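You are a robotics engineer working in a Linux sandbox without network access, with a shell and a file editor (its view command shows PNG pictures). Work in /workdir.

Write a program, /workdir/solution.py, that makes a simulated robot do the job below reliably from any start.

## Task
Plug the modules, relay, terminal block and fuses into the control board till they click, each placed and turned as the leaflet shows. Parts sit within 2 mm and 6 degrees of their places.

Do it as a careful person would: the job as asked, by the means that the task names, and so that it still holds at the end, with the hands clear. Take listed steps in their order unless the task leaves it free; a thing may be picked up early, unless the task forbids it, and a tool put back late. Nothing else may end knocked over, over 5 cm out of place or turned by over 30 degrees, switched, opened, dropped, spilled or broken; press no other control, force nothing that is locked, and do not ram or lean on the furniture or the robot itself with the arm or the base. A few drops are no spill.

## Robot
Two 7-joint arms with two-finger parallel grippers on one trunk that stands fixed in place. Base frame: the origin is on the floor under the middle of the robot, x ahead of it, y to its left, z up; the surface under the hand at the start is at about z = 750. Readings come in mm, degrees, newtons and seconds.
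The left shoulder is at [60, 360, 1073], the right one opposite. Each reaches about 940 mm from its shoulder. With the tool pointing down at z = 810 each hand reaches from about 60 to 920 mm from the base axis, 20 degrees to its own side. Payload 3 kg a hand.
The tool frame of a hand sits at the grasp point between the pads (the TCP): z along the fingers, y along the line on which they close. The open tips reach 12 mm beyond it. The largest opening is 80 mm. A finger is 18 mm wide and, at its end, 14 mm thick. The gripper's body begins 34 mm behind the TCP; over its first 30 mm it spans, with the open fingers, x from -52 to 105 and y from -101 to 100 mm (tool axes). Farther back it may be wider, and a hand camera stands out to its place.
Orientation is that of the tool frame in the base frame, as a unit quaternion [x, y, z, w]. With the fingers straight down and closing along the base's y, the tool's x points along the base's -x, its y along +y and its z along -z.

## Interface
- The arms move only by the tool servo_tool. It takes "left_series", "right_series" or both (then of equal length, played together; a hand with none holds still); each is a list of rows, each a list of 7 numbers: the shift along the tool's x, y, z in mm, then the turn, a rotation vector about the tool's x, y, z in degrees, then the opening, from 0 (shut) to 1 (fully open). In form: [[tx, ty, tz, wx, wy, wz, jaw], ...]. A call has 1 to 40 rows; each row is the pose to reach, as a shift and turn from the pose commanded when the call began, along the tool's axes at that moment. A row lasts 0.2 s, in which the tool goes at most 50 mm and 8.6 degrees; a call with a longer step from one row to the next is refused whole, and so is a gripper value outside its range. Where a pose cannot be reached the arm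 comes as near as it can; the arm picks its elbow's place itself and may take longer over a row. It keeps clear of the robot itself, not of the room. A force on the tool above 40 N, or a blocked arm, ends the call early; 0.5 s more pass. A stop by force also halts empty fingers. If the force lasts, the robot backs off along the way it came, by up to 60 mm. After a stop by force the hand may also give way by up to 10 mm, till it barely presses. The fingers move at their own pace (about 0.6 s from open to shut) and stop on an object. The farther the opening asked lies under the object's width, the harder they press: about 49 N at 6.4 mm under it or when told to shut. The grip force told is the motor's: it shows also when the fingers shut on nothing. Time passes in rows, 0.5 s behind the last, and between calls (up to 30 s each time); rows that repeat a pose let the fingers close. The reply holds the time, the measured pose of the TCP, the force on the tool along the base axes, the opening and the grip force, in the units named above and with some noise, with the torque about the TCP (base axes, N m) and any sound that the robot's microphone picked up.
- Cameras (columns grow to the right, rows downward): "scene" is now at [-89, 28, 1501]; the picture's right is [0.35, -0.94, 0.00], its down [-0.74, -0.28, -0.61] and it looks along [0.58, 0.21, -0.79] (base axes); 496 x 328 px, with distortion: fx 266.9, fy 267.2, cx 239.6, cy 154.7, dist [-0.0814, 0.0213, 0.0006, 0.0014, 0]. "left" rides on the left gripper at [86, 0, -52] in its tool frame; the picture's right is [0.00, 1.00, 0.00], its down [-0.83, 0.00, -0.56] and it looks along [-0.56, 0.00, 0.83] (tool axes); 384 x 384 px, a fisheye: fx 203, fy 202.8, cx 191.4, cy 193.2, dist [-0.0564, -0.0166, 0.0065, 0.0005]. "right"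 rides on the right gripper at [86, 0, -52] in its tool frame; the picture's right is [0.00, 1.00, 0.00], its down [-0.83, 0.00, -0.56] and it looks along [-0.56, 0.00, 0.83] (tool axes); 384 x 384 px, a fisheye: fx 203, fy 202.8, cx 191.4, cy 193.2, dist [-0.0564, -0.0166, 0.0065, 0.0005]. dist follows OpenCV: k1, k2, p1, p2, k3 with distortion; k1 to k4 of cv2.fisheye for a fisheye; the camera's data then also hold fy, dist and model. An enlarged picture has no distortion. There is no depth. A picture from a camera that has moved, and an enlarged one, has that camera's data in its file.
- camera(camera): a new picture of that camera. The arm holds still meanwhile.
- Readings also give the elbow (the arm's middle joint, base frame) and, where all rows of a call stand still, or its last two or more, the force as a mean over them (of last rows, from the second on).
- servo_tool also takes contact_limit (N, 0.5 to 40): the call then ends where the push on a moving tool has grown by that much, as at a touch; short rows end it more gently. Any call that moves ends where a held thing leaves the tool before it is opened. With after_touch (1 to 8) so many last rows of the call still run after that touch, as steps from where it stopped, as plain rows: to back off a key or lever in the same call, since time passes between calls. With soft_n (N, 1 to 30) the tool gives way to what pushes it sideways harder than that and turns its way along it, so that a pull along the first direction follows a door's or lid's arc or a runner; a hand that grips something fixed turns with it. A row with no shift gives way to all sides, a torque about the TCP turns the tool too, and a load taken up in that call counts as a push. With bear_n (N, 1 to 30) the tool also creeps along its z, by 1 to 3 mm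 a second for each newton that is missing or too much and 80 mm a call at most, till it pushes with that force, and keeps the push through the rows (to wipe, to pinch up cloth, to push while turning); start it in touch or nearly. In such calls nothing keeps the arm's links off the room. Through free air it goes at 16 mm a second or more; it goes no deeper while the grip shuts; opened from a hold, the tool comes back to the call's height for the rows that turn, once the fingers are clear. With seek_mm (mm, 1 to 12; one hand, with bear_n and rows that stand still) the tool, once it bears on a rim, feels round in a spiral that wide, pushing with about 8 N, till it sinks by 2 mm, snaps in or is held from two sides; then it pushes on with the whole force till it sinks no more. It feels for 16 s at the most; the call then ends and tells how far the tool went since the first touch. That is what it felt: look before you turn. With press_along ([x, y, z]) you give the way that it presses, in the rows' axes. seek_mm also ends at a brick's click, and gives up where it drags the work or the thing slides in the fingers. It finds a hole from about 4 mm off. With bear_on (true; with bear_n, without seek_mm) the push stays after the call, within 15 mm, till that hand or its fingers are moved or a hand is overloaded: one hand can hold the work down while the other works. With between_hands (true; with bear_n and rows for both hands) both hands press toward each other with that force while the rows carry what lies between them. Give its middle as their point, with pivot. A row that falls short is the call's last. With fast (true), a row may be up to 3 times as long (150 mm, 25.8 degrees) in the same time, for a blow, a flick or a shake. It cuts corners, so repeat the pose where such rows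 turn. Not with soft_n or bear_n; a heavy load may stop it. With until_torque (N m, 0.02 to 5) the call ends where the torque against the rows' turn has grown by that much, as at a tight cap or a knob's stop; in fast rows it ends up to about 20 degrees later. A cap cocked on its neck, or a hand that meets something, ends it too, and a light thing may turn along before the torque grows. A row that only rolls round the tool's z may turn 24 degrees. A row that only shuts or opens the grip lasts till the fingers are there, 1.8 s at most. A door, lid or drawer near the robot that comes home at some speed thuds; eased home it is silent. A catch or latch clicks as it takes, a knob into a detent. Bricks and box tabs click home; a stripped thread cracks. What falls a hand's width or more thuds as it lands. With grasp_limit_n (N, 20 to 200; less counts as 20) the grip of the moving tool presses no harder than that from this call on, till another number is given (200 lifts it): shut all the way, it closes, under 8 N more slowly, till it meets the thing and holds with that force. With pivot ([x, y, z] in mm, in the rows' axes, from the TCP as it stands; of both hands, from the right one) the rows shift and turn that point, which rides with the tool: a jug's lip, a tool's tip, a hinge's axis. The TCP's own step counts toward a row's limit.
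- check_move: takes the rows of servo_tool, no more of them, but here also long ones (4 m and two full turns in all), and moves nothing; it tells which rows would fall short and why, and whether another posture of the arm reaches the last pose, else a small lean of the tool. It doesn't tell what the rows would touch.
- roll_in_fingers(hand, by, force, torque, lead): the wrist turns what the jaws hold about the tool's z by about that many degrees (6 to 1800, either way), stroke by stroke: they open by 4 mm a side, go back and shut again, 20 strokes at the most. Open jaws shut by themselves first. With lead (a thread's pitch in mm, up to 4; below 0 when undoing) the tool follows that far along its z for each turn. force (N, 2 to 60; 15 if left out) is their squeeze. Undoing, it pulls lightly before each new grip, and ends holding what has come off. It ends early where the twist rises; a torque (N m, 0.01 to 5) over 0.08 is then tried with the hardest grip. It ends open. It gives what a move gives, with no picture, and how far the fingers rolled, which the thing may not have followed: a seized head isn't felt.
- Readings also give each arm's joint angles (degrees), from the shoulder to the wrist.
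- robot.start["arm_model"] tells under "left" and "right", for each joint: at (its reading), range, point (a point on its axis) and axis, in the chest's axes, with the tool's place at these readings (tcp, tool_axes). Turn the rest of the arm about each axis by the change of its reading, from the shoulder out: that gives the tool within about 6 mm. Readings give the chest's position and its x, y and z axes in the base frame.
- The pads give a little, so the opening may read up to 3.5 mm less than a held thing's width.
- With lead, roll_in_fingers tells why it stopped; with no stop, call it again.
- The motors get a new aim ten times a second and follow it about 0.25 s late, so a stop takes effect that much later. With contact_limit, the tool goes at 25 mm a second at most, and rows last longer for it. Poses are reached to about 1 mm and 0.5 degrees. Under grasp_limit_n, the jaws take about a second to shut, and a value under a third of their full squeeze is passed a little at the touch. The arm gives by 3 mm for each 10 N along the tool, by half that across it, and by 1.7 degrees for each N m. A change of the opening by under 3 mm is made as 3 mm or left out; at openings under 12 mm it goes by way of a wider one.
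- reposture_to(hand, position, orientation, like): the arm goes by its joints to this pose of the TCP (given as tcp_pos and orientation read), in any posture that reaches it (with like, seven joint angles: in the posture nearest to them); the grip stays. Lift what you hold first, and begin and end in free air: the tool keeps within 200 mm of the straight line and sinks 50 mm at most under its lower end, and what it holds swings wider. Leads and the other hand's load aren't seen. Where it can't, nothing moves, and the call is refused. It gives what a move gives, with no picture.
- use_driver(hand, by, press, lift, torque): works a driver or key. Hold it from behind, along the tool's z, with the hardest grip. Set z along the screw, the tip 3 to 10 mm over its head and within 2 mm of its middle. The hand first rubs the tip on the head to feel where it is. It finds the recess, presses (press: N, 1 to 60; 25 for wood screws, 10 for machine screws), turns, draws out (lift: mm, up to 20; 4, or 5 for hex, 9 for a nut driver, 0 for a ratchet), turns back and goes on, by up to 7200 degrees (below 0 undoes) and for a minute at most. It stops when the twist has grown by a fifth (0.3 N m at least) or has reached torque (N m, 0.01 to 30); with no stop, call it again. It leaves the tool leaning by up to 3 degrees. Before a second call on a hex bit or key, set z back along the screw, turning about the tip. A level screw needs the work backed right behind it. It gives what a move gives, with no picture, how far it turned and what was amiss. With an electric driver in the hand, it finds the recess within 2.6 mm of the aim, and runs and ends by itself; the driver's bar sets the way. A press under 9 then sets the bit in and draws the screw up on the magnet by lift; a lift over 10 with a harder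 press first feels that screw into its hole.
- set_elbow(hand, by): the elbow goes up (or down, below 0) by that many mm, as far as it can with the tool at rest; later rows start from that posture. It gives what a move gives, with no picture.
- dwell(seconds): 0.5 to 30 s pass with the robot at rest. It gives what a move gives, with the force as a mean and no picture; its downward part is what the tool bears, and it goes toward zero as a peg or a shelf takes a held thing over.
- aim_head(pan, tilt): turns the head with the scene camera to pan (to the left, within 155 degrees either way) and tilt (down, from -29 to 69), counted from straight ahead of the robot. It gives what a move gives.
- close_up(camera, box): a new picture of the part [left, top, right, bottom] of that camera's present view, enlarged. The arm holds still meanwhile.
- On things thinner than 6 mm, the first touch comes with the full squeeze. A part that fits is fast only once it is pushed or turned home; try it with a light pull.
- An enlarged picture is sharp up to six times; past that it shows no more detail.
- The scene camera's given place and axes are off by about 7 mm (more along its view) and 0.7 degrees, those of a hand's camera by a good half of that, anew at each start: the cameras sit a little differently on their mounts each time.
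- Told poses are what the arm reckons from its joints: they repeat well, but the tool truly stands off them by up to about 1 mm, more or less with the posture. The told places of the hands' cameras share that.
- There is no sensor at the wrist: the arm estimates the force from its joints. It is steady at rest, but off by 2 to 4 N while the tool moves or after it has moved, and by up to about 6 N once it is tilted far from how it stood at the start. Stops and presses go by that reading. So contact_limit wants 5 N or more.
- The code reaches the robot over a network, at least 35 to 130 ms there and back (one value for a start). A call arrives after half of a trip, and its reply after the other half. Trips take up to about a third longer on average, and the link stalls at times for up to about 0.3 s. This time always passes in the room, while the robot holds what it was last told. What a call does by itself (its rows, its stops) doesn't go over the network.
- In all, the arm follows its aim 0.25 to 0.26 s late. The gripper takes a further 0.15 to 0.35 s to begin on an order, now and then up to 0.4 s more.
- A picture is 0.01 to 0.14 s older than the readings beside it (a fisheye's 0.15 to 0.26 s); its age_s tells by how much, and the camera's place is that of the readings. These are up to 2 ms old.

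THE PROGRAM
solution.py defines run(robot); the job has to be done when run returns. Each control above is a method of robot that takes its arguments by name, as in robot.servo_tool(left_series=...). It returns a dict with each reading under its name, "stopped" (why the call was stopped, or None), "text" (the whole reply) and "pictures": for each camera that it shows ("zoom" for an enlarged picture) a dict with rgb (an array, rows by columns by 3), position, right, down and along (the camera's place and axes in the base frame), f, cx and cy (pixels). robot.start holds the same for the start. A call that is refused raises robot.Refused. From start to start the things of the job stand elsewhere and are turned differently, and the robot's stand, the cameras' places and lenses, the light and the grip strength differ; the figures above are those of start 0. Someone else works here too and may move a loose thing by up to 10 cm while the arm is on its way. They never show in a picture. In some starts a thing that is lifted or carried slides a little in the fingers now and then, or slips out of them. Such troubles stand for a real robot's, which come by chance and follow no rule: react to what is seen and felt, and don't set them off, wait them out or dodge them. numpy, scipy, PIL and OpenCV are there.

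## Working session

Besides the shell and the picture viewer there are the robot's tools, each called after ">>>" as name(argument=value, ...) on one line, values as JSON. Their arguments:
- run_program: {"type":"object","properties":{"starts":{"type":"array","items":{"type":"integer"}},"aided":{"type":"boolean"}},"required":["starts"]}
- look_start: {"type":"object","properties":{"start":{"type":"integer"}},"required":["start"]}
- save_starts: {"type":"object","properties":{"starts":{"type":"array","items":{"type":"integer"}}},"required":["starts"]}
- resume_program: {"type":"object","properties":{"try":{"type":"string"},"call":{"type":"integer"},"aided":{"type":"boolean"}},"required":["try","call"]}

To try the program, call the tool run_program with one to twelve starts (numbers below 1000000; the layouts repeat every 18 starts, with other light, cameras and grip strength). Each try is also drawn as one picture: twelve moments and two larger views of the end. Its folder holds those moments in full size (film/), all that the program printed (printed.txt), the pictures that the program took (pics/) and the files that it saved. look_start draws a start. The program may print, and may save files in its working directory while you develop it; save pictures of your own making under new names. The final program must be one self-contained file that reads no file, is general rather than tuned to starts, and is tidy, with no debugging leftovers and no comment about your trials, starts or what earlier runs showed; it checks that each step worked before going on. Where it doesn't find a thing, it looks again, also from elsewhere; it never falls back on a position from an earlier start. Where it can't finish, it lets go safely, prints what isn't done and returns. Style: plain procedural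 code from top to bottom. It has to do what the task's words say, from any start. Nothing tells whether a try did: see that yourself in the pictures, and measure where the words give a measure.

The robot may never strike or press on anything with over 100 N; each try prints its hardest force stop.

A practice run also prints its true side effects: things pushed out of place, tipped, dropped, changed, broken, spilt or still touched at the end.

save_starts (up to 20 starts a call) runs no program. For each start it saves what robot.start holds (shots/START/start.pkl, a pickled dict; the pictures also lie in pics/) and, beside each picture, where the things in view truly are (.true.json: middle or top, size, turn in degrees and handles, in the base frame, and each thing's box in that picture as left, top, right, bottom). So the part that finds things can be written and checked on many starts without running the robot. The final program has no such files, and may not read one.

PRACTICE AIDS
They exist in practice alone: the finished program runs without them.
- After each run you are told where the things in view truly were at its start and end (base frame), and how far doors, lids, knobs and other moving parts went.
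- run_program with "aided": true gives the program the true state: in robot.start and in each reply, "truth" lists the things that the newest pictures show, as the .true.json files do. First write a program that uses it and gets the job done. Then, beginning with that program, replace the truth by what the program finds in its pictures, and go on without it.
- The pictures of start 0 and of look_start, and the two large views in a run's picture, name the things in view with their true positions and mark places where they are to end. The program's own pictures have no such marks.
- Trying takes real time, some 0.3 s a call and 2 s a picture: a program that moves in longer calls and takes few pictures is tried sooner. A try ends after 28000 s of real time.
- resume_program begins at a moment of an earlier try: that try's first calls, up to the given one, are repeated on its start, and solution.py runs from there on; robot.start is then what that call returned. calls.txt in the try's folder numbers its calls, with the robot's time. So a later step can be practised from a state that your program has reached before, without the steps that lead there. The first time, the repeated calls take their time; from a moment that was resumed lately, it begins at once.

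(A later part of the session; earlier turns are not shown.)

```bash
cd /workdir && sed -n 420,900p solution.py
```

```text
        if close(found, last, 0.6, 2):
            break
    return found


COMMON = [STUFF[name] for name in ('black', 'steel', 'cream', 'wood')]


def grid_round(view, point, radius, count):
    """A square grid of places that faces the camera and covers a ball round the point, and its mesh in mm."""
    ticks = np.linspace(-radius, radius, count)
    offset = point - view['pose'][:3, 3]
    across = unit(np.cross(view['pose'][:3, 1], offset))
    return point + ticks[None, :, None] * across + ticks[:, None, None] * np.cross(unit(offset), across), ticks[1] - ticks[0]


def patch_of(view, places, mesh):
    """What the view shows toward a grid of places: for each ray how much better each stuff explains its colour than
    what would lie there anyway."""
    pixels = project(view, places)
    ways = unit(places - view['pose'][:3, 3]).reshape(-1, 3)
    colours, seen = sample(view, pixels).reshape(-1, 3), inside(view, pixels, 0).ravel()
    costs = misfit(colours, slice(None))
    plain = np.minimum(costs[:, BACKGROUND], costs[:, COMMON].min(1) + 0.7)
    for model, pose in view['backdrop']:
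        plain = np.minimum(plain, costs[np.arange(len(costs)), stuff_along(model, pose, view, ways)[0]])
    gain = np.clip(plain[:, None] - costs, -2, 2) * seen[:, None]
    gain[:, BACKGROUND] = 0
    return dict(view=view, places=places, mesh=mesh, ways=ways, gain=gain,
                screened=np.where(seen, screen_distance(view, ways), 0))


def evidence(model, pose, patches):
    """How well colours and edges bear the pose out: summed in square mm a view, and as a mean from -2 to 3."""
    total, area = 0.0, 1e-9
    for patch in patches:
        stuff, distance = stuff_along(model, pose, patch['view'], patch['ways'])
        hit = np.nonzero(distance < patch['screened'])[0]
        edges, _, weight, _ = edge_offsets(model, pose, patch['view'], 0.5, True)
        support = (weight / np.where(edges['outline'], 1, INNER_WEIGHT)).sum() / max(len(weight), 1)
        total += (patch['gain'][hit, stuff[hit]] + support).sum() * patch['mesh'] ** 2
        area += len(hit) * patch['mesh'] ** 2
    return total / len(patches), total / area


def nearest_point(eyes, ways, guess, pull):
    """The point nearest to all the rays, drawn lightly toward the guess."""
    across = np.eye(3) - ways[:, :, None] * ways[:, None, :]
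    return np.linalg.solve(across.sum(0) + pull * np.eye(3), np.einsum('nij,nj->i', across, eyes) + pull * guess)


def slid(model, turn, point, patches):
    """The model in that turn, slid from the point to where the coarse patches show it best, and its score."""
    pose = nudged(turn, np.r_[point - carry(turn, model['middle']), 0, 0, 0])
    score, eyes, ways = 0.0, [], []
    for patch in patches:
        places, count = patch['places'], len(patch['places'])
        drawn = stuff_along(model, pose, patch['view'], patch['ways'])[0].reshape(count, count)
        gain = np.pad(patch['gain'].reshape(count, count, -1), ((7, 7), (7, 7), (0, 0)))
        match = sum(cv2.matchTemplate(gain[..., k].copy(), (drawn == k).astype(np.float32), cv2.TM_CCORR)
                    for k in set(model['stuff']))
        row, column = np.array(np.unravel_index(match.argmax(), match.shape)) - 7
        eyes.append(patch['view']['pose'][:3, 3])
        ways.append(point + row * (places[1, 0] - places[0, 0]) + column * (places[0, 1] - places[0, 0]) - eyes[-1])
        score += match.max() * patch['mesh'] ** 2
    return score, nudged(pose, np.r_[nearest_point(np.array(eyes), unit(np.array(ways)), point, 0.01) - point, 0, 0, 0])


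def distinct(scored, count, degrees):
    """The best few of the scored poses that differ from one another in their turn."""
    kept = []
    for _, pose in sorted(scored, key=lambda item: -item[0]):
        if len(kept) < count and all(np.linalg.norm(apart(pose, other)[3:]) > degrees for other in kept):
            kept.append(pose)
    return kept


def rough_poses(model, point, views):
    """The likeliest ways in which the part may lie or lean near the point."""
    patches = [patch_of(view, *grid_round(view, point, model['radius'] + 4, 44)) for view in views]
    for patch in patches:
        patch['gain'][patch['screened'] < np.linalg.norm(point - patch['view']['pose'][:3, 3])] = 0
    sides = [(0, 0, 0), (180, 0, 0), (90, 0, 0), (-90, 0, 0), (0, 90, 0), (0, -90, 0)]
    lying = [slid(model, frame((0, 0, heading)) @ frame(side), point, patches)
             for side in sides for heading in range(0, 360, 15)]
    leaning = [slid(model, frame(lean) @ pose, point, patches) for pose in distinct(lying, 16, 25)
               for lean in ((30, 0, 0), (-30, 0, 0), (0, 30, 0), (0, -30, 0))]
    return distinct(lying, 7, 35) + distinct(leaning, 3, 35)


def twins(model, pose):
    """The pose turned by half turns about the part's own axes, which leave its outline much the same."""
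    middle = frame(shift=(model['middle'] * EZ))
    return [pose @ middle @ frame(180 * axis) @ inverse(middle) for axis in (EX, EY)] + [pose @ frame((0, 0, 180))]


def settled(model, pose, views, reaches=(3, 2.5, 2, 1.5, 1.2, 1)):
    return align(model, align(model, pose, views, reaches)[0], views, (0.8, 0.6, 0.4), sharp=True)[0]


def dressed(view, things):
    """The view with known things in it, which hide what is behind them and account for their own colours."""
    return dict(view, backdrop=things, screens=view['screens'] + [(pose, m['low'], m['high']) for m, pose in things])


def best_pose(model, point, views, known=()):
    """The pose near the point that suits the views best, with its summed and its mean evidence."""
    patches = [patch_of(view, *grid_round(view, point, model['radius'] + 10, 150)) for view in views]
    poses = [settled(model, pose, views) for pose in [*known, *rough_poses(model, point, views)]]
    best = max(poses, key=lambda pose: evidence(model, pose, patches))
    best = max([best] + [settled(model, twin, views) for twin in twins(model, best)[:2]],
               key=lambda pose: evidence(model, pose, patches))
    best = max([best, twins(model, best)[2]], key=lambda pose: evidence(model, pose, patches))
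    return best, *evidence(model, best, patches)


OTHER = {'left': 'right', 'right': 'left'}
live = dict(clicked=False)
site = dict(loose=[], plugged=[], holders=[], spurned=[], mismatches=[])
hands = {'left': dict(side=1, jaw=80.0), 'right': dict(side=-1, jaw=80.0)}


def act(control, **arguments):
    """Calls a control of the robot, keeps its readings and notes a part's click, or its pop on coming out again.
    A call that is refused counts as stopped."""
    try:
        live['now'] = getattr(live['robot'], control)(**arguments)
    except live['robot'].Refused as refusal:
        live['now'] = dict(live['now'], stopped=f'refused: {refusal}', heard='')
    heard = live['now'].get('heard', '')
    live['clicked'] = (live['clicked'] or 'snap' in heard) and 'pop' not in heard
    return live['now']


def tool(hand):
    pose = frame(shift=live['now'][hand + '_tcp_pos'])
    pose[:3, :3] = Rotation.from_quat(live['now'][hand + '_orientation']).as_matrix()
    return pose


def gap(hand):
    return live['now'][hand + '_finger_gap']


def force(hand):
    return np.array(live['now'][hand + '_wrist_force'])


def downward(heading, place=(0, 0, 0), lean=(0, 0, 0)):
    """The tool pointing down at a heading, then leaned by a rotation vector."""
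    return frame(lean, place) @ frame((0, 0, heading)) @ frame((0, 180, 0))


def lean_and_heading(hand, pose):
    """The arguments of downward for a pose, with the heading counted within the wrist's range."""
    axis = np.cross(-EZ, pose[:3, 2])
    lean = unit(axis + 1e-12) * np.degrees(np.arctan2(np.linalg.norm(axis), -pose[2, 2]))
    closing = (frame(-lean) @ pose)[:3, 1]
    reach = pose[:3, 3] - 200 * pose[:3, 2] - hands[hand]['shoulder']
    middle = np.degrees(np.arctan2(reach[1], reach[0])) - 45 * hands[hand]['side']
    return np.r_[lean, (np.degrees(np.arctan2(-closing[0], closing[1])) - middle + 180) % 360 - 180 + middle]


def between(hand, start, end, stride=35.0):
    """The poses on the direct way from start to end, a row's step apart."""
    a, b = (np.r_[pose[:3, 3], lean_and_heading(hand, pose)] for pose in (start, end))
    count = int(max(np.linalg.norm((b - a)[:3]) / stride, np.linalg.norm((b - a)[3:]) * 5 / stride)) + 1
    return [downward(c[6], c[:3], c[3:6]) for c in np.linspace(a, b, count + 1)[1:]]


def rows_for(hand, poses):
    back = inverse(tool(hand))
    return [[*map(float, (back @ pose)[:3, 3]), *map(float, turn_of(back @ pose)), hands[hand]['jaw'] / 80]
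            for pose in poses]


def glide(hand, target, stride=35.0, **options):
    """Goes straight to the target and comes to rest; tells whether it got there."""
    for _ in range(6):
        poses = between(hand, tool(hand), target, stride)
        reply = act('servo_tool', **{hand + '_series': rows_for(hand, (poses + [target])[:20])}, **options)
        if reply['stopped'] or len(poses) < 20:
            break
    miss = apart(target, tool(hand))
    return not reply['stopped'] and np.linalg.norm(miss[:3]) < 5 and np.linalg.norm(miss[3:]) < 3


def set_jaw(hand, opening, **options):
    hands[hand]['jaw'] = opening
    act('servo_tool', **{hand + '_series': [[0, 0, 0, 0, 0, 0, opening / 80]] * 3}, **options)


def told_camera(picture):
    return posed([picture['right'], picture['down'], picture['along']], picture['position'])


def camera(hand):
    return tool(hand) @ hands[hand]['mount'] @ hands[hand]['fix']


def view_of(hand, picture):
    """A picture of that hand's camera with its true pose, its white balance and the hands that stand in it."""
    told, other = told_camera(picture), OTHER[hand]
    at = told @ inverse(hands[hand]['mount'])
    view = dict(image=picture['rgb'].astype(np.float32) * hands[hand]['gain'], f=picture['f'], tool=at, backdrop=[],
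                centre=np.array([picture['cx'], picture['cy']]),
                screens=[(at, *hand_boxes(gap(hand), 0.5)), (tool(other), *hand_boxes(gap(other), 1.5))])
    if picture.get('model') == 'fisheye':
        view['dist'] = picture['dist']
    return placed(view, told @ hands[hand]['fix'])


def look(hand, point, radius):
    """An enlarged view from that hand's camera of a ball round the point."""
    whole = placed(view_of(hand, hands[hand]['lens']), camera(hand))
    half = int(np.clip(whole['f'] * np.arctan2(radius, np.linalg.norm(point - whole['pose'][:3, 3])), 32, 140))
    left, top = np.clip(project(whole, point) - half, 0, np.array(whole['image'].shape[1::-1]) - 2 * half).astype(int)
    box = [int(edge) for edge in (left, top, left + 2 * half, top + 2 * half)]
    return view_of(hand, live['robot'].close_up(camera=hand, box=box)['pictures']['zoom'])


def glance(hand):
    return view_of(hand, live['robot'].camera(camera=hand)['pictures'][hand])


def set_up(robot):
    live.update(robot=robot, now=robot.start)
    for hand, kit in hands.items():
        lens = robot.start['pictures'][hand]
        kit.update(lens=lens, mount=inverse(tool(hand)) @ told_camera(lens), fix=np.eye(4), gain=np.ones(3, np.float32))
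        model = robot.start['arm_model'][hand]
        chest = posed(robot.start['chest axes'], robot.start['chest position'])
        kit.update(model=model, chest=chest, tip=posed(model['tool_axes'], model['tcp']),
                   shoulder=carry(chest, model['point'][0]))


def links_at(hand, angles):
    """The points and axes of the arm's joints at these angles, and the tool's pose."""
    model = hands[hand]['model']
    pose, points, axes = hands[hand]['chest'], [], []
    for at, point, axis, angle in zip(model['at'], np.array(model['point']), unit(np.array(model['axis'])), angles):
        points.append(carry(pose, point))
        axes.append(pose[:3, :3] @ axis)
        joint = np.eye(4)
        joint[:3, :3] = cv2.Rodrigues(axis * np.radians(angle - at))[0]
        joint[:3, 3] = point - joint[:3, :3] @ point
        pose = pose @ joint
    return np.array(points), np.array(axes), pose @ hands[hand]['tip']


def posture_for(hand, pose, swivel):
    """The joint angles, with the third at swivel, that reach the pose well within their ranges, or None."""
    side, free = hands[hand]['side'], [0, 1, 3, 4, 5, 6]
    reach = pose[:3, 3] - 200 * pose[:3, 2] - hands[hand]['shoulder']
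    bearing = np.degrees(np.arctan2(reach[1], reach[0]))
    angles = np.array([-side * bearing - 0.8 * swivel, 15, swivel, 125, 0, 50,
                       side * (lean_and_heading(hand, pose)[3] - bearing)])
    for _ in range(25):
        points, axes, at = links_at(hand, angles)
        miss = apart(pose, at)
        if np.abs(miss).max() < 0.05:
            low, high = np.array(hands[hand]['model']['range']).T
            return angles if (np.minimum(angles - low, high - angles) > 4).all() and angles[3] > 42 else None
        slope = np.c_[np.radians(np.cross(axes, at[:3, 3] - points)), axes][free].T
        step = np.linalg.solve(slope.T @ slope + 0.01 * np.eye(6), slope.T @ miss)
        angles[free] += step * min(1, 25 / np.abs(step).max())
    return None


def swing_to(hand, angles):
    """Moves the arm by its joints into the posture; tells whether it got there."""
    pose = links_at(hand, angles)[2]
    reply = act('reposture_to', hand=hand, position=pose[:3, 3].tolist(), like=angles.tolist(),
                orientation=Rotation.from_matrix(pose[:3, :3]).as_quat().tolist())
    return not reply['stopped'] and np.linalg.norm(apart(pose, tool(hand))) < 8


REACH = 800


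def solids(pose, low, high, margin):
    """Boxes in a pose's frame, as rows of middle, axes, half sizes and the margin to keep round them."""
    low, high = np.atleast_2d(np.array(low, float), np.array(high, float))
    return np.c_[carry(pose, (low + high) / 2), np.tile(pose[:3, :3].T.ravel(), (len(low), 1)), (high - low) / 2,
                 np.broadcast_to(margin, len(low))]


def rod(a, b, radius):
    run = unit(b - a)
    across = unit(np.cross(run, (0.3, 0.5, 0.8)))
    return np.r_[(a + b) / 2, run, across, np.cross(run, across), np.linalg.norm(b - a) / 2, 0, 0, radius]


def clearance(ours, theirs):
    """The least gap between two sets of solids, by separating axes, up to 30 mm; below 0 where they meet."""
    sizes = [np.linalg.norm(rows[:, 12:15], axis=1) + rows[:, 15] for rows in (ours, theirs)]
    i, j = np.nonzero(np.linalg.norm(ours[:, None, :3] - theirs[:, :3], axis=2) < sizes[0][:, None] + sizes[1] + 30)
    a, b = ours[i], theirs[j]
    own, other, offset = a[:, 3:12].reshape(-1, 3, 3), b[:, 3:12].reshape(-1, 3, 3), (b - a)[:, None, :3]
    lines = unit(np.hstack([own, other, np.cross(own[:, :, None], other[:, None]).reshape(-1, 9, 3), offset]) + 1e-9)
    spans = np.hstack([own * a[:, 12:15, None], other * b[:, 12:15, None]])
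    gaps = np.abs((lines * offset).sum(2)) - np.abs(lines @ spans.transpose(0, 2, 1)).sum(2)
    return (gaps.max(1) - a[:, 15] - b[:, 15]).min(initial=30)


def hand_solids(pose, opening):
    low, high = hand_boxes(opening)
    wrist = [((20, -14, -100), (80, 14, -62)), ((78, -20, -88), (110, 20, -44)), ((-95, -32, -155), (50, 32, -100))]
    return np.vstack([solids(pose, low, high, np.where(high[:, 2] > -34, 0, 3)),
                      solids(pose, *np.array(wrist).transpose(1, 0, 2), 3)])


def arm_solids(hand, points, axes, pose):
    """The arm's links from the shoulder to the flange as rounded rods."""
    shoulder, elbow, wrist, down = points[0], points[3], points[5], pose[:3, 2]
    upper, flange = 0.2 * shoulder + 0.8 * points[2], pose[:3, 3] - 207 * down
    fore, bulge = wrist + 280 * hands[hand]['side'] * axes[4], -82 * hands[hand]['side'] * axes[5]
    return np.array([rod(shoulder, upper, 62), rod(upper, elbow, 62), rod(elbow - 60 * axes[3], elbow + 60 * axes[3], 64),
                     rod(elbow, fore, 62), rod(fore, (fore + wrist) / 2, 60), rod(wrist, wrist + bulge, 56),
                     rod((2 * fore + wrist) / 3 + bulge / 2, wrist + bulge, 50), rod(wrist, flange, 52),
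                     rod(flange - 45 * down, flange + 75 * down, 50)])


def limb(hand, angles):
    """The whole arm with its hand and whatever the fingers may hold."""
    links = links_at(hand, angles)
    return np.vstack([arm_solids(hand, *links), hand_solids(links[2], gap(hand)),
                      solids(links[2], (-23, -10, 0), (23, 10, 26), 0)])


def widened(rows, margin):
    return rows + margin * np.eye(16)[15]


def standing(but=None):
    """The table, the wall on its left, the clutter on its right, the leaning leaflet and the things on the mat."""
    back, left, _, right = site['borders']
    things = [(part['model'], part['pose']) for part in site['loose'] + site['plugged'] if part is not but]
    return np.vstack([solids(site['mat'], (-900, -900, -200), (900, 900, 0), 0.3),
                      solids(left, (-1500, 35, -800), (1500, 400, 1500), 6),
                      solids(right, (-900, 130, 0), (900, 900, 185), 0),
                      solids(back @ frame((-26, 0, 0)), [(site['leaflet_end'], 0, -100), (-900, 110, -100)],
                             [(900, 400, 900)] * 2, 7)]
                     + [solids(pose, model['low'] - (2, 2, 0), model['high'] + (2, 2, 0), 0.3) for model, pose in fixtures()]
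                     + [solids(pose, *bounds(model), 1) for model, pose in things])


def fixtures():
    return [(BOARD, site['board'])] + [(HOLDER, pose) for pose in site['holders']]


def joints(hand):
    return np.array(live['now'][hand + '_joint angles'])


def posture_through(hand, poses, opening, room, cramped=False):
    """A posture for the first of the poses from which the hand can go through the others clear of the room. In a
    cramped place the elbow may swivel farther."""
    far = max(np.linalg.norm(pose[:3, 3] - 200 * pose[:3, 2] - hands[hand]['shoulder']) for pose in poses) > REACH
    if far or any(clearance(hand_solids(pose, opening), room) < 0 for pose in poses[::-1]):
        return None
    best = (10, None)
    for swivel in (0, -20, 20, -40, 40) + (-60,) * cramped:
        ends = [posture_for(hand, pose, swivel) for pose in (poses[0], poses[-1])]
        if ends[0] is None or ends[1] is None:
            continue
        spare = min(clearance(arm_solids(hand, *links_at(hand, angles)), room) for angles in ends)
        best = max(best, (spare, ends[0]), key=lambda item: item[0])
        if spare > 25:
            break
    return best[1]


def swing_fits(hand, start, end):
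    """Whether the tool keeps near its straight line, and above the floor that the robot sets for such a swing."""
    places = np.array([links_at(hand, angles)[2][:3, 3] for angles in np.linspace(start, end, 9)])
    stray = np.linalg.norm(places - np.linspace(places[0], places[-1], 9), axis=1).max()
    return stray < 190 and places[:, 2].min() > places[[0, -1], 2].min() - 42


def way_clear(hand, stops, room):
    """Whether the arm keeps clear of the room through these postures; near their ends it may be as close as there."""
    legs = list(zip(stops, stops[1:]))
    if any(stop is None for stop in stops) or not all(swing_fits(hand, *leg) for leg in legs):
        return False
    ends = [(links_at(hand, stop)[2][:3, 3], clearance(limb(hand, stop), room) - 1) for stop in (stops[0], stops[-1])]
    for start, end in legs:
        for angles in np.linspace(start, end, int(np.abs(end - start).max() / 3) + 3):
            place = links_at(hand, angles)[2][:3, 3]
            least = min(9, *(spare + np.linalg.norm(place - there) / 15 for there, spare in ends))
            if clearance(limb(hand, angles), room) < least:
                return False
    return True


def eased(hand, angles, toward):
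    """The posture with the tool drawn a little way toward a point in the open."""
    pose = links_at(hand, angles)[2]
    way = toward - pose[:3, 3]
    return posture_for(hand, nudged(pose, np.r_[way * min(1, 110 / (np.linalg.norm(way) + 1)), 0, 0, 0]), angles[2])


def wide_routes(hand, start, goal):
    """Stops between two postures for a few long swings, by way of the open air."""
    yield []
    middle = open_air(hand)
    out, hub, into = eased(hand, start, middle), posture_for(hand, downward(0, middle), 0), eased(hand, goal, middle)
    yield from ([into], [out], [out, into], [hub], [out, hub], [hub, into], [out, hub, into])


def low_routes(hand, start, goal):
    """Stops a short way apart between two postures, on or a little above the tool's straight line, and if need be
    straight above its ends."""
    first, last = (links_at(hand, angles)[2] for angles in (start, goal))
    for rise, forth, stride in itertools.product((0, 12, 25, 40, 60, 90), (0, 40), (150, 90)):
        poses = [frame(shift=forth * unit((open_air(hand) - pose[:3, 3]) * (1, 1, 0))) @ pose
                 for pose in between(hand, first, last, stride)[:-1]]
        swivels = np.linspace(start[2], goal[2], len(poses) + 2)
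        stops = [posture_for(hand, raised(pose, rise), swivel) for pose, swivel in zip([first, *poses, last], swivels)]
        yield from (stops[1:-1], stops[:-1], stops[1:], stops)[:4 if rise else 1]


def travel(hand, goal):
    """Takes the arm to a posture by a way that is clear of everything known, and a low one if it carries a part;
    tells whether it got there."""
    room = np.vstack([standing(), widened(limb(OTHER[hand], joints(OTHER[hand])), 10)])
    kinds = (low_routes, wide_routes) if hands[hand]['jaw'] == 0 and gap(hand) > 1.5 else (wide_routes, low_routes)
    for kind in kinds if goal is not None else []:
        start = joints(hand)
        for route in kind(hand, start, goal):
            if way_clear(hand, [start, *route, goal], room):
                if all(swing_to(hand, stop) for stop in [*route, goal]):
                    return True
                if not (live['now']['stopped'] or '').startswith('refused'):
                    return False
                if np.abs(joints(hand) - start).max() > 3:
                    break
    return False


def open_air(hand):
    """A point with room all round, over that hand's side of the mat."""
    point = carry(site['mat'], (0 if hand == 'left' else 230, -90, 230))
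    return np.r_[np.clip(point[0], 420, 520), point[1:]]


def go_to(hand, pose):
    there = np.linalg.norm(apart(pose, tool(hand))) < 5
    return there or travel(hand, posture_through(hand, [pose], gap(hand), standing()))


def park(hand):
    """Takes the hand out of the other one's way."""
    aside = carry(site['mat'], (-120, 0, 480) if hand == 'left' else (580, 0, 360))
    parked = go_to(hand, downward(0, (400, *aside[1:])))
    if parked:
        hands[hand]['parked'] = joints(hand)
    return parked


FINGER_LINES = [((8.8, 9.41, -4.3), (8.8, 9.41, 7)), ((8.8, 14.27, -4.3), (8.8, 14.27, 7)),
                ((7.7, 8.12, -5.32), (-7.7, 8.12, -5.32)), ((-8.8, 8.66, -6.32), (-10.2, 14.6, -17.32)),
                ((8.8, 16.28, -6.32), (10.2, 23.0, -18.32)), ((8.8, 8.66, -6.32), (10.2, 14.6, -17.32)),
                ((7.8, 10.5, 10.93), (7.8, 12.5, 10.93)), ((7.8, 2, 10.93), (7.8, 9, 10.93)),
                ((-8.8, 2, -5.32), (-8.8, 7.5, -5.32)), ((8.8, 1.5, -5.32), (8.8, 7.5, -5.32))]


def finger_model(opening):
    """The lines of both fingers that the hand's own camera sees, in the tool frame."""
    ends = np.concatenate([(np.array(FINGER_LINES) + [0, opening / 2, 0]) * [1, side, 1] for side in (-1, 1)])
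    points = np.concatenate([np.linspace(a, b, 14) for a, b in ends])
    runs = np.repeat(unit(ends[:, 1] - ends[:, 0]), 14, axis=0)
    return dict(points=points, runs=runs, faces=np.tile([EX, -EX + 0.1 * EY + 0.1 * EZ], (len(points), 1, 1)),
                owner=np.zeros(len(points), int), low=np.zeros((1, 3)), high=np.zeros((1, 3)),
                stuff=np.array([BACKGROUND]))


def contrast_at(model, pose, view, shifts, blur):
    """For each shift of the pose, the mean contrast across the model's edges."""
    edges = seen_edges(model, pose, view)
    grey = cv2.GaussianBlur(np.log(view['image'].sum(2) + 30), (0, 0), blur)
```

```bash
cd /workdir && sed -n 900,1400p solution.py
```

```text
    grey = cv2.GaussianBlur(np.log(view['image'].sum(2) + 30), (0, 0), blur)
    slopes = dict(view, image=np.dstack([cv2.Sobel(grey, -1, 1, 0), cv2.Sobel(grey, -1, 0, 1)]) * blur)
    pixels = project(view, carry(pose, model['points'][edges['pick']]) + shifts[:, None])
    across = np.abs((sample(slopes, pixels) * edges['normal']).sum(-1))
    return (np.sqrt(across) * inside(view, pixels)).mean(1)


def fit_fingers(views, opening):
    """Where the views show the fingers to be, and the share of their edges that agree."""
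    model, pose = finger_model(opening), views[0]['tool']
    ahead = unit(pose[:3, 3] - views[0]['pose'][:3, 3])
    axes = np.array([pose[:3, 1], np.cross(ahead, pose[:3, 1]), ahead])
    for spans, blur in (((8, 12, 14), 4.0), ((1.5, 1.5, 3), 1.5)):
        shifts = np.array(list(itertools.product(*(np.linspace(-span, span, 25) for span in spans)))) @ axes
        score = sum(contrast_at(model, pose, view, shifts, blur) for view in views)
        pose = nudged(pose, np.r_[shifts[score.argmax()], 0, 0, 0])
    doubt = np.diag([5.0] * 3 + [0.5] * 3) ** 2
    return align(model, pose, views, (0.8, 0.6, 0.5, 0.3, 0.25), sharp=True, doubt=doubt)[:2]


def calibrate(hand):
    """Finds how the camera truly sits on the hand from its own fingers; tells whether that worked."""
    views = [dict(look(hand, carry(tool(hand), (0, side * (gap(hand) / 2 + 10), -4)), 26), screens=[]) for side in (-1, 1)]
    seen, agreed = fit_fingers(views, gap(hand))
    if agreed > 0.6:
        hands[hand]['fix'] = inverse(hands[hand]['mount']) @ inverse(seen) @ views[0]['pose']
    return agreed > 0.6


TABLE = 752


def mat_gain(colours):
    """The gains that give the mat, which most of these colours show, its proper colour."""
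    proper, gain = np.array(COLOURS['mat'][:3]), np.ones(3)
    for tolerance in (0.08, 0.05, 0.03):
        balanced = colours * gain + 1
        like = np.linalg.norm(balanced / balanced.sum(1, keepdims=True) - proper / proper.sum(), axis=1) < tolerance
        if like.sum() > 50:
            gain = proper / np.median(colours[like], axis=0)
    return gain.astype(np.float32)


def floor_grid(pose, xs, ys):
    """The points of a grid in the pose's x-y plane, rows along y and columns along x."""
    return carry(pose, np.dstack([*np.meshgrid(xs, ys), np.zeros((len(ys), len(xs)))]))


def flat_search(model, view, height, middle, span, mesh, headings):
    """The level pose at that height, within span of the middle, where the view best shows the model on the mat."""
    ticks, size = np.arange(-span, span + 1, mesh), int(model['radius'] / mesh) + 4
    places = floor_grid(frame(shift=(*middle[:2], height)), ticks, ticks)
    pixels = project(view, places)
    costs = misfit(sample(view, pixels)[:, :, None], np.arange(len(STUFF))).astype(np.float32)
    costs[~inside(view, pixels)] = 1.5
    own = floor_grid(np.eye(4), *[np.arange(-size, size + 1) * mesh] * 2)
    best = (np.inf, None)
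    for heading in headings:
        local = carry(frame((0, 0, -heading)), own)
        over = ((local[:, :, None, :2] > model['low'][:, :2]) & (local[:, :, None, :2] < model['high'][:, :2])).all(-1)
        drawn = np.where(over.any(-1), model['stuff'][np.where(over, model['high'][:, 2], -99).argmax(-1)], BACKGROUND)
        near = (np.abs(local - model['middle'])[..., :2] < model['high'][:, :2].max(0) + 16).all(-1)
        masks = {k: ((drawn == k) & near).astype(np.float32) for k in set(drawn.flat)}
        cost = sum(cv2.matchTemplate(costs[..., k].copy(), mask / np.sqrt(mask.sum()), cv2.TM_CCORR)
                   for k, mask in masks.items()) / sum(np.sqrt(mask.sum()) for mask in masks.values())
        row, column = np.unravel_index(cost.argmin(), cost.shape)
        if cost.min() < best[0]:
            best = (cost.min(), frame((0, 0, heading), places[row + size, column + size]))
    return best[1], best[0]


def mat_border(view, middle, heading, along, reach):
    """The straight border of the mat that lies that way from the middle: a pose on it with its y axis outward."""
    steps, best = np.arange(*reach, 2.0), (-1, None)
    for angle in range(heading - 26, heading + 27, 1):
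        pose = middle @ frame((0, 0, angle))
        on_mat = mat_likeness(view, floor_grid(pose, np.arange(*along, 4.0), steps)).mean(1)
        drop = np.convolve(on_mat, [-1] * 4 + [1] * 4, 'valid') / 4
        if drop.max() > best[0]:
            best = (drop.max(), pose @ frame(shift=(0, steps[drop.argmax() + 4] - 1, 0)))
    return best[1], best[0]


def mat_likeness(view, places):
    colours = sample(view, project(view, places))
    return np.clip((colours[..., 2] - colours[..., 0]) / (colours.sum(-1) + 20) / 0.12, 0, 1)


def balance(view, middle):
    """White-balances the view on the mat round that point and gives the gains used."""
    ticks = np.arange(-200, 200, 4.0)
    gain = mat_gain(sample(view, project(view, floor_grid(frame(shift=middle), ticks, ticks))).reshape(-1, 3))
    view['image'] *= gain
    return gain


def measure_site(view, board):
    """Notes the board, the mat's borders (at the leaflet's foot, left, in front and right) and the leaflet's left end."""
    mat = frame((0, 0, turn_of(board)[2]), board[:3, 3] - BOARD_HEIGHT * EZ)
    sides = ((0, (-200, 200), (66, 220)), (90, (-170, 60), (150, 350)), (180, (-200, 200), (100, 300)),
             (270, (-60, 170), (150, 350)))
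    borders, xs = [mat_border(view, mat, *side)[0] for side in sides], np.arange(-300, -100, 4.0)
    beside = mat_likeness(view, floor_grid(borders[0], xs, np.arange(8, 21, 4.0))).mean(0) > 0.6
    site.update(board=board, mat=mat, borders=borders, leaflet_end=xs[beside].max() if beside.sum() > 3 else -900)


def find_board():
    """Finds the board roughly from high above, moving aside if it is not in sight; tells whether that worked."""
    start = tool('left')
    for shift in ((0, 0, 0), (120, -80, 0), (60, -200, 0)):
        if any(shift):
            glide('left', frame(shift=shift) @ start, contact_limit=15)
        view = glance('left')
        ahead = np.r_[tool('left')[:2, 3] + (280, -130), TABLE]
        hands['left']['gain'] *= balance(view, ahead)
        board, cost = flat_search(BOARD, view, TABLE + BOARD_HEIGHT, ahead, 400, 4, range(0, 360, 5))
        if cost < 1.7:
            measure_site(view, board)
            return True
    return False


CREDIBLE = 0.5
LAYERS = [(8, (-280, 340), (-220, 200)), (29, (-84, 85), (-54, 55))]
STATIONS = [(-70, -45, 180), (120, -45, 180), (220, -80, 170), (60, 10, 200, 90), (-20, 10, 200, -90), (-130, 20, 170),
            (60, 30, 170)]


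def station(x, y, z, heading=0, lean=0):
    """A pose for looking down from that place over the mat, but not too near the robot."""
    point = carry(site['mat'], (x, y, z))
    return downward(heading, (max(point[0], 400), *point[1:]), (0, lean, 0))


def bodies(parts):
    return [(part['model'], part['pose']) for part in parts]


def middle_of(part):
    return carry(part['pose'], part['model']['middle'])


def wanted():
    """The names of the parts that are still to be plugged in, in their order."""
    return [name for name, _, _ in STEPS[len(site['plugged']):]]


def seat_of(step):
    return site['board'] @ frame(shift=(*STEPS[step][1:], SOCKET_TOP))


def seat_for(part):
    """The pose in which the part is to end: in the first empty socket for its kind."""
    return seat_of([name for name, _, _ in STEPS].index(part['name'], len(site['plugged'])))


def fit_fixture(model, pose, views, mm):
    """Where the views show the board or the holder, known to within mm, and the share of its edges that agree."""
    doubt = np.diag([mm, mm, mm / 2, 0.5, 0.5, mm / 2]) ** 2
    rough = align(model, pose, views, [reach for reach in (8, 6, 5, 4, 3, 2, 1.5) if reach <= mm], doubt=doubt)[0]
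    return align(model, rough, views, (1.5, 1, 0.7), True, doubt, pose)[:2]


def board_seen():
    """Where the left hand's camera sees the board from here, or None."""
    middle, heading = site['board'][:3, 3], int(turn_of(site['board'])[2])
    view = dressed(look('left', middle, 110), bodies(site['plugged']))
    pose, agreed = fit_fixture(BOARD, site['board'], [view], 10)
    if agreed < 0.75:
        rough = flat_search(BOARD, view, middle[2], middle, 170, 2, range(heading - 8, heading + 9, 2))[0]
        pose, agreed = max((pose, agreed), fit_fixture(BOARD, rough, [view], 10), key=lambda fit: fit[1])
    return pose if agreed > 0.5 else None


def moved(view, shift):
    return dict(placed(view, shift @ view['pose']), screens=[(shift @ pose, *box) for pose, *box in view['screens']])


def find_holder(view):
    heading, middle = int(turn_of(site['mat'])[2]), carry(site['mat'], (120, 0, 0))
    pose, cost = flat_search(HOLDER, view, middle[2] + 5, middle, 280, 3, range(heading - 45, heading + 45, 3))
    pose = fit_fixture(HOLDER, nudged(pose, -5 * np.eye(6)[2]), [view], 5)[0]
    site['holders'] = [frame((0, 0, turn_of(pose)[2]), (*pose[:2, 3], middle[2]))] if cost < 1.5 else []


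def spots_in(view, faint, height, xs, ys):
    """The places at that height over the mat where the view shows a part's colour, each with its strength and stuff.
    The processor's dull blue, of which little shows edge on, need only be as strong as faint."""
    places = floor_grid(raised(site['mat'], height), np.arange(*xs, 2.0), np.arange(*ys, 2.0))
    patch = patch_of(dict(view, backdrop=fixtures() + bodies(site['plugged'])), places, 2.0)
    back, _, front, _ = (carry(inverse(border), places)[..., 1] for border in site['borders'])
    beside = carry(inverse(site['borders'][0]), places)[..., 0] < site['leaflet_end']
    usable = (patch['screened'].reshape(back.shape) > 1000) & ((back < -4) | beside) & (front < 16)
    on_board, spots = (np.abs(carry(inverse(site['mat']), places)[..., :2]) < (90, 70)).all(-1), []
    for stuff in {MODELS[name]['stuff'][0] for name in wanted()}:
        strength = cv2.GaussianBlur(np.maximum(patch['gain'][:, stuff].reshape(back.shape), 0) * usable, (0, 0), 2)
        least = np.where(on_board, 1.0, faint if stuff == STUFF['navy'] else 0.5)
        peaks = (strength > least) & (strength == cv2.dilate(strength, np.ones((11, 11))))
        spots += [dict(power=power, point=at, stuff=stuff, views=[]) for power, at in zip(strength[peaks], places[peaks])]
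    return spots


def sunk(part):
    """Whether the sighting would put the part inside the board."""
    return (np.abs(carry(inverse(site['mat']), middle_of(part))) < (78, 48, BOARD_HEIGHT - 2)).all()


def overlapping(a, b):
    """Whether the two are sightings of one thing."""
    local = [carry(inverse(one['pose']), middle_of(other)) for one, other in ((a, b), (b, a))]
    return any(((point > part['model']['low'].min(0) - 2) & (point < part['model']['high'].max(0) + 2)).all()
               for point, part in zip(local, (a, b)))


def parts_at(spots):
    """The parts that the spots' nearest views show, the clearest first, and no more of a kind than are wanted."""
    missing, fits, parts = wanted(), [], []
    for spot, name in itertools.product(spots, set(missing)):
        model = MODELS[name]
        views = sorted(spot['views'], key=lambda view: np.linalg.norm(view['pose'][:3, 3] - spot['point']))[:3]
        if views and model['stuff'][0] == spot['stuff']:
            known = [part['pose'] for part in site['loose'] if part['name'] == name] + [seat_for(dict(name=name))]
            known = [pose for pose in known if np.linalg.norm(pose[:3, 3] - spot['point']) < 35]
            pose, total, mean = best_pose(model, spot['point'], views, known)
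            fits.append(dict(name=name, model=model, pose=pose, total=total, mean=mean))
    for part in sorted(fits, key=lambda part: -part['total']):
        credible = part['mean'] > CREDIBLE and not sunk(part)
        if credible and part['name'] in missing and not any(overlapping(part, other) for other in parts):
            missing.remove(part['name'])
            parts.append(part)
    return parts


def survey(stations, faint):
    """Looks over the mat from the stations, and notes the holder and the loose parts."""
    wholes, spots = [], []
    for pose in stations:
        if go_to('left', pose):
            wholes.append(glance('left'))
    if wholes:
        find_holder(wholes[:2][-1])
    sighted = [spot for view in wholes for layer in LAYERS for spot in spots_in(view, faint, *layer)]
    for spot in sorted(sighted, key=lambda spot: -spot['power']):
        if all(spot['stuff'] != other['stuff'] or np.linalg.norm(spot['point'] - other['point']) > 14 for other in spots):
            spots.append(spot)
    for pose in stations[::-1]:
        board = board_seen() if go_to('left', pose) else None
        for spot in spots if board is not None else []:
            view = look('left', spot['point'], 42 if spot['stuff'] == STUFF['navy'] else 30)
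            view = moved(view, site['board'] @ inverse(board))
            way = unit(spot['point'] - view['pose'][:3, 3])
            if inside(view, project(view, spot['point']), 25) and np.isinf(screen_distance(view, way[None])[0]):
                spot['views'].append(dressed(view, fixtures() + bodies(site['plugged'])))
    site['loose'] = parts_at(spots)


def find_parts():
    """Surveys the mat, from more and more places while any part is missing."""
    clear_away('right')
    for count, faint in ((2, 0.5), (5, 0.12), (7, 0.12)):
        survey([station(*place) for place in STATIONS[:count]], faint)
        if len(site['loose']) == len(wanted()):
            break


def get_bearings():
    """Calibrates both hands' cameras and measures the board and the mat; tells whether that worked."""
    park('right')
    if not any(go_to('left', station(x, -60, 150, 0, 25)) and calibrate('left') for x in (0, -50, 50)):
        return False
    for x in (0, 60, -60):
        board = board_seen() if go_to('left', station(x, -20, 180)) else None
        if board is not None:
            measure_site(glance('left'), frame((0, 0, turn_of(board)[2]), board[:3, 3]))
            break
    else:
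        return False
    park('left')
    for place in ((190, -100, 130, 0, 25), (190, -70, 130, 180, -25), (230, -120, 130, 0, 25), (150, -80, 160, 180, -25)):
        if go_to('right', station(*place)):
            hands['right']['gain'] *= balance(glance('right'), carry(site['mat'], (60, -60, 0)))
            if calibrate('right'):
                return park('right')
    return False


# For each kind of part: how far up it the giving pads reach, how far down it the taking tips reach, and the headings
# at which those may take it.
HOLDS = {'processor': (4.0, 0.7, (0, 180)), 'driver': (5.5, 7.5, (90, -90, 0, 180)),
         'relay': (6.0, 8.0, (0, 180, 90, -90)), 'block': (4.5, 6.5, (90, -90, 0, 180)), 'fuse': (4.8, 7.3, (0, 180))}
HOVER, NEAR = 70, 26
GENTLE, FIRM = 20, 200


def holds(part):
    return HOLDS[part['name'].split()[-1]]


def heights(part):
    return carry(part['pose'], part['model']['points'])[:, 2]


def rested(part):
    """The part set exactly on the mat, unless it lies on something higher."""
    height = heights(part).min() - site['mat'][2, 3]
    return dict(part, pose=raised(part['pose'], -height)) if height < 2.5 else part


def tip_height(pose, opening):
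    return carry(pose, [(x, y * (opening / 2 + 14), 12) for x in (-9, 9) for y in (-1, 1)])[:, 2].min()


def grip_at(part, pose, use, spare):
    """The tool's pose in the part's frame, moved sideways onto the middle of what lies between the pads."""
    points = carry(inverse(pose) @ part['pose'], part['model']['points'])
    ys = points[(np.abs(points[:, 0]) < 10) & (points[:, 2] < 12.3), 1]
    ys = ys if len(ys) else points[:, 1]
    return dict(at=inverse(part['pose']) @ pose @ frame(shift=(0, (ys.max() + ys.min()) / 2, 0)), use=use,
                width=np.ptp(ys), opening=max(np.ptp(ys) + 2 * spare, 13))


def off_the_floor(part, pose, opening):
    return raised(pose, max(0, heights(part).min() + 0.5 - tip_height(pose, opening)))


def top_grips(part, room):
    """The grips from which the left hand can plug the part in."""
    _, tip, headings = holds(part)
    grips = [grip_at(part, part['pose'] @ downward(heading, (0, 0, tip + 12)), 'plug', 5) for heading in headings]
    grips = [grip for grip in grips if plugging(seat_for(part), grip['at'], grip['width'], room) is not None]
    return grips + [dict(grip, opening=grip['opening'] - 4) for grip in grips if grip['opening'] > 17]


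def side_grips(part):
    """The grips on the foot of a part that lies on its side, which leave its top free for the other hand."""
    k = np.abs(part['pose'][2, :2]).argmax()
    up, half = np.eye(3)[k] * np.sign(part['pose'][2, k]), part['model']['high'][:, k].max()
    thick = half > 4
    corner = posed([-EZ, np.cross(up, EZ), -up], up * (4 - half + 2.5 * thick) + holds(part)[0] * EZ)
    for rise, lean, spare in itertools.product((0, 3.5, 7) if thick else [0], (10, 20) if thick else [0], (5, 2.5)):
        pose = part['pose'] @ frame(shift=up * rise) @ corner @ frame((0, -lean, 0)) @ frame(shift=(9, 0, -8))
        grip = grip_at(part, pose, 'give', spare)
        yield grip_at(part, off_the_floor(part, part['pose'] @ grip['at'], grip['opening']), 'give', spare)


def loose_grips(part):
    """Any grips that will do for moving the part, the surest first. Last come those in which a lone row of pins could
    get wedged in a pad's groove."""
    model, axes = part['model'], part['pose'][:3, :3]
    low, high = np.maximum(model['low'].min(0), (-99, -99, 0)), model['high'].max(0)
    body = carry(part['pose'], low + (high - low) * (np.indices((6, 6, 6)).reshape(3, -1).T + 0.5) / 6)
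    level = axes[:, np.abs(axes[2]).argmin()]
    headings = np.degrees(np.arctan2(level[1], level[0])) + np.arange(0, 360, 10)
    upturned, scored = axes[2, 2] < -0.7, []
    for heading, tilt, lean in itertools.product(headings, (0, -15, 15), (0, -13, -25, -33, 15, 30, 43)):
        turn = downward(heading, body.mean(0)) @ frame((tilt, 0, 0)) @ frame((0, lean, 0))
        askew = np.degrees(np.arccos(np.minimum(np.abs(turn[:3, 1] @ axes), 1)))
        for along, rise in itertools.product((0, -5, 5), (0, 1.5, 5, 10)) if askew.min() < 46 else []:
            pose = raised(off_the_floor(part, turn @ frame(shift=(along, 0, -3)), 30), rise)
            local = carry(inverse(pose), body)
            bite = ((np.abs(local[:, 0]) < 9) & (local[:, 2] < 12)).mean()
            if bite > 0.25:
                awkward = (askew + (0, 0, 25)).min() + abs(lean + 20 * upturned) / 4 + abs(tilt) / 2
                wedging = askew.argmin() == 2 and STUFF['gold'] in model['stuff'] and any((tilt, along, rise))
                scored.append((awkward + 99 * wedging - 40 * bite, pose))
    for _, pose in sorted(scored, key=lambda item: item[0]):
        yield from (grip_at(part, pose, 'move', spare) for spare in (5, 2.5))


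def rooms_for(part):
    """For each hand, all that it has to keep clear of with the other arm parked."""
    return {hand: np.vstack([standing(part), widened(limb(OTHER[hand], hands[OTHER[hand]]['parked']), 15)])
            for hand in hands}


def plugging(seat, at, width, room):
    """The left arm's posture over the socket from which it can plug the part in and let go, or None."""
    return posture_through('left', [raised(seat @ at, mm) for mm in (45, 20, 0)], width + 6, room)


def reaching(hand, part, grip, room):
    """The plan by which the hand can come straight into the grip, or None."""
    way = [backed(rested(part)['pose'] @ grip['at'], mm) for mm in (HOVER, 48, NEAR, 12, 0)]
    posture = posture_through(hand, way, grip['opening'], room, grip['use'] == 'drag')
    return None if posture is None else dict(grip, hand=hand, pose=part['pose'] @ grip['at'], posture=posture)


def direct_ways(part, rooms):
    """The hands and grips that lead on to the socket without putting the part down."""
    upright = part['pose'][2, 2]
    if upright > 0.85:
        yield from (('left', grip) for grip in top_grips(part, rooms['left']))
    elif abs(upright) < 0.7:
        yield from (('right', grip) for grip in side_grips(rested(part)))


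def moving_ways(part):
    for grip in loose_grips(rested(part)):
        yield from ((hand, grip) for hand in ('right', 'left'))


def first_plan(part, ways, rooms, like=None):
    """The plan for the first of the ways that has room and has not just failed, or None. With like, only ways much
    like that plan count, and they may pass a little closer to things."""
    for hand, grip in ways:
        pose = part['pose'] @ grip['at']
        if like and ((hand, grip['use']) != (like['hand'], like['use']) or not close(pose, like['pose'], 15, 15)):
            continue
        if not any(close(pose, failed, 5, 15) for failed in site['spurned']):
            plan = reaching(hand, part, grip, widened(rooms[hand], -1.2 if like else 0))
            if plan is not None:
                return plan
    return None


def plan_pick(part, like=None):
    rooms = rooms_for(part)
    return first_plan(part, itertools.chain(direct_ways(part, rooms), moving_ways(part)), rooms, like)


def plan_move(part, like=None):
    return first_plan(part, moving_ways(part), rooms_for(part), like)


def plan_taking(part, grips, giver, like=None):
    """The left hand's plan for taking the part out of the right one, whose links are given, or None."""
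    room = np.vstack([standing(), arm_solids('right', *giver), widened(hand_solids(giver[2], gap('right')), -2.5)])
    return first_plan(part, [('left', grip) for grip in grips], {'left': room}, like)


def plan_offering(part, held):
    """The right arm's posture in which it offers the part, low over the mat, or None."""
    rooms = rooms_for(part)
    grips = top_grips(part, rooms['left'])
    places = itertools.product((80, 110), (-70, -110), (120, 160, 70, 200, 20))
    for (z, y, x), swing, lean in itertools.product(places, (0, -25, 25), (45, 55)):
        pose = frame((0, 0, swing), carry(site['mat'], (x, y, z))) @ downward(90, lean=(lean, 0, 0))
        posture = posture_through('right', [pose, backed(pose, 60)], 34, rooms['right'])
        if posture is not None and plan_taking(dict(part, pose=pose @ held), grips, links_at('right', posture)):
            return posture
    return None


def elbow_room(place, room):
    """How far the nearest thing on the table is from a place on it, up to 60 mm."""
    return clearance(rod(place + 5 * EZ, place + 20 * EZ, 30)[None], room[1:]) + 30


def free_places(part, room):
    """The places on the mat with room for the part, first those that suit both arms and are far from its edges."""
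    places = floor_grid(site['mat'], np.arange(-200, 241, 20.0), np.arange(-145, 100, 15.0)).reshape(-1, 3)
    left, right = (np.linalg.norm((places - hands[hand]['shoulder'])[:, :2], axis=1) for hand in ('left', 'right'))
    cost = np.linalg.norm(places - carry(site['mat'], (130, -115, 0)), axis=1)
    cost += 2 * np.maximum(right - 720, 0) + 3 * np.maximum(370 - left, 0) * (part['pose'][2, 2] > 0.7)
    spare = np.array([elbow_room(place, room) for place in places]) - part['model']['radius']
    inward = -np.max([carry(inverse(border), places)[:, 1] for border in site['borders'][1:]], axis=0)
    cost += 4 * np.maximum(20 - spare, 0) + 3 * np.maximum(65 - inward, 0)
    return [places[k] for k in cost.argsort() if spare[k] > 6][:25]


def handy(part, rooms):
    """Whether the part could be taken straight on toward its socket, even if it lay a little otherwise."""
    variants = (dict(part, pose=nudged(part['pose'], np.array([mm, 0, 0, 0, 0, mm]))) for mm in (0, -5, 5))
    return all(first_plan(variant, itertools.islice(direct_ways(variant, rooms), 2), rooms) for variant in variants)


def plan_setting_down(hand, part, held):
    """A new place from which the part can be picked up properly: the posture over it and the tool's pose there, or
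    None. A part that stands on its head is laid down tipped, so that it settles on its side."""
    rooms = rooms_for(part)
    tips = (65, 50, 0) if part['pose'][2, 2] < -0.7 else (0,)
    turns = (0, 45, -45, 90, -90, 135, -135, 180)
    for fussy, tip, place, turn in itertools.product((True, False), tips, free_places(part, rooms[hand]), turns):
        laid = dict(part, pose=frame((0, 0, turn)) @ part['pose'] @ inverse(held) @ frame((0, tip, 0)) @ held)
        laid['pose'][:3, 3] += place - (*middle_of(laid)[:2], heights(laid).min())
        pose = laid['pose'] @ inverse(held)
        if close(laid['pose'], part['pose'], 40, 30) or (fussy and not handy(laid, rooms)):
            continue
        posture = posture_through(hand, [raised(pose, mm) for mm in (NEAR, 45, 4)], gap(hand) + 10, rooms[hand])
        if posture is not None:
            return posture, pose
    return None


def open_ways(part, room):
    """The level shifts by which the part can slide without meeting anything, those that end in the open first."""
    scored = []
    for length, heading in itertools.product((25, 45, 65), range(0, 360, 15)):
        shift = carry(frame((0, 0, heading)), length * EX)
        spare = [clearance(solids(frame(shift=share * shift + 3 * EZ) @ part['pose'], *bounds(part['model']), 0), room[1:])
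                 for share in np.linspace(0, 1, 6)]
        end = np.r_[(middle_of(part) + shift)[:2], site['mat'][2, 3]]
        inward = -max(carry(inverse(border), end)[1] for border in site['borders'])
        if min(spare) > min(spare[0], 0) - 1 and inward > 25:
            scored.append((min(elbow_room(end, room), 35) + min(inward, 90) / 2 + spare[-1] / 10, shift))
    return [shift for _, shift in sorted(scored, key=lambda item: -item[0])[:6]]


def dragging_ways(part, rooms, like):
    """The hands and poses in which a fingertip can bear on the part's top and draw it into the open. The jaws are
    ajar, so that nothing gets wedged between them."""
```

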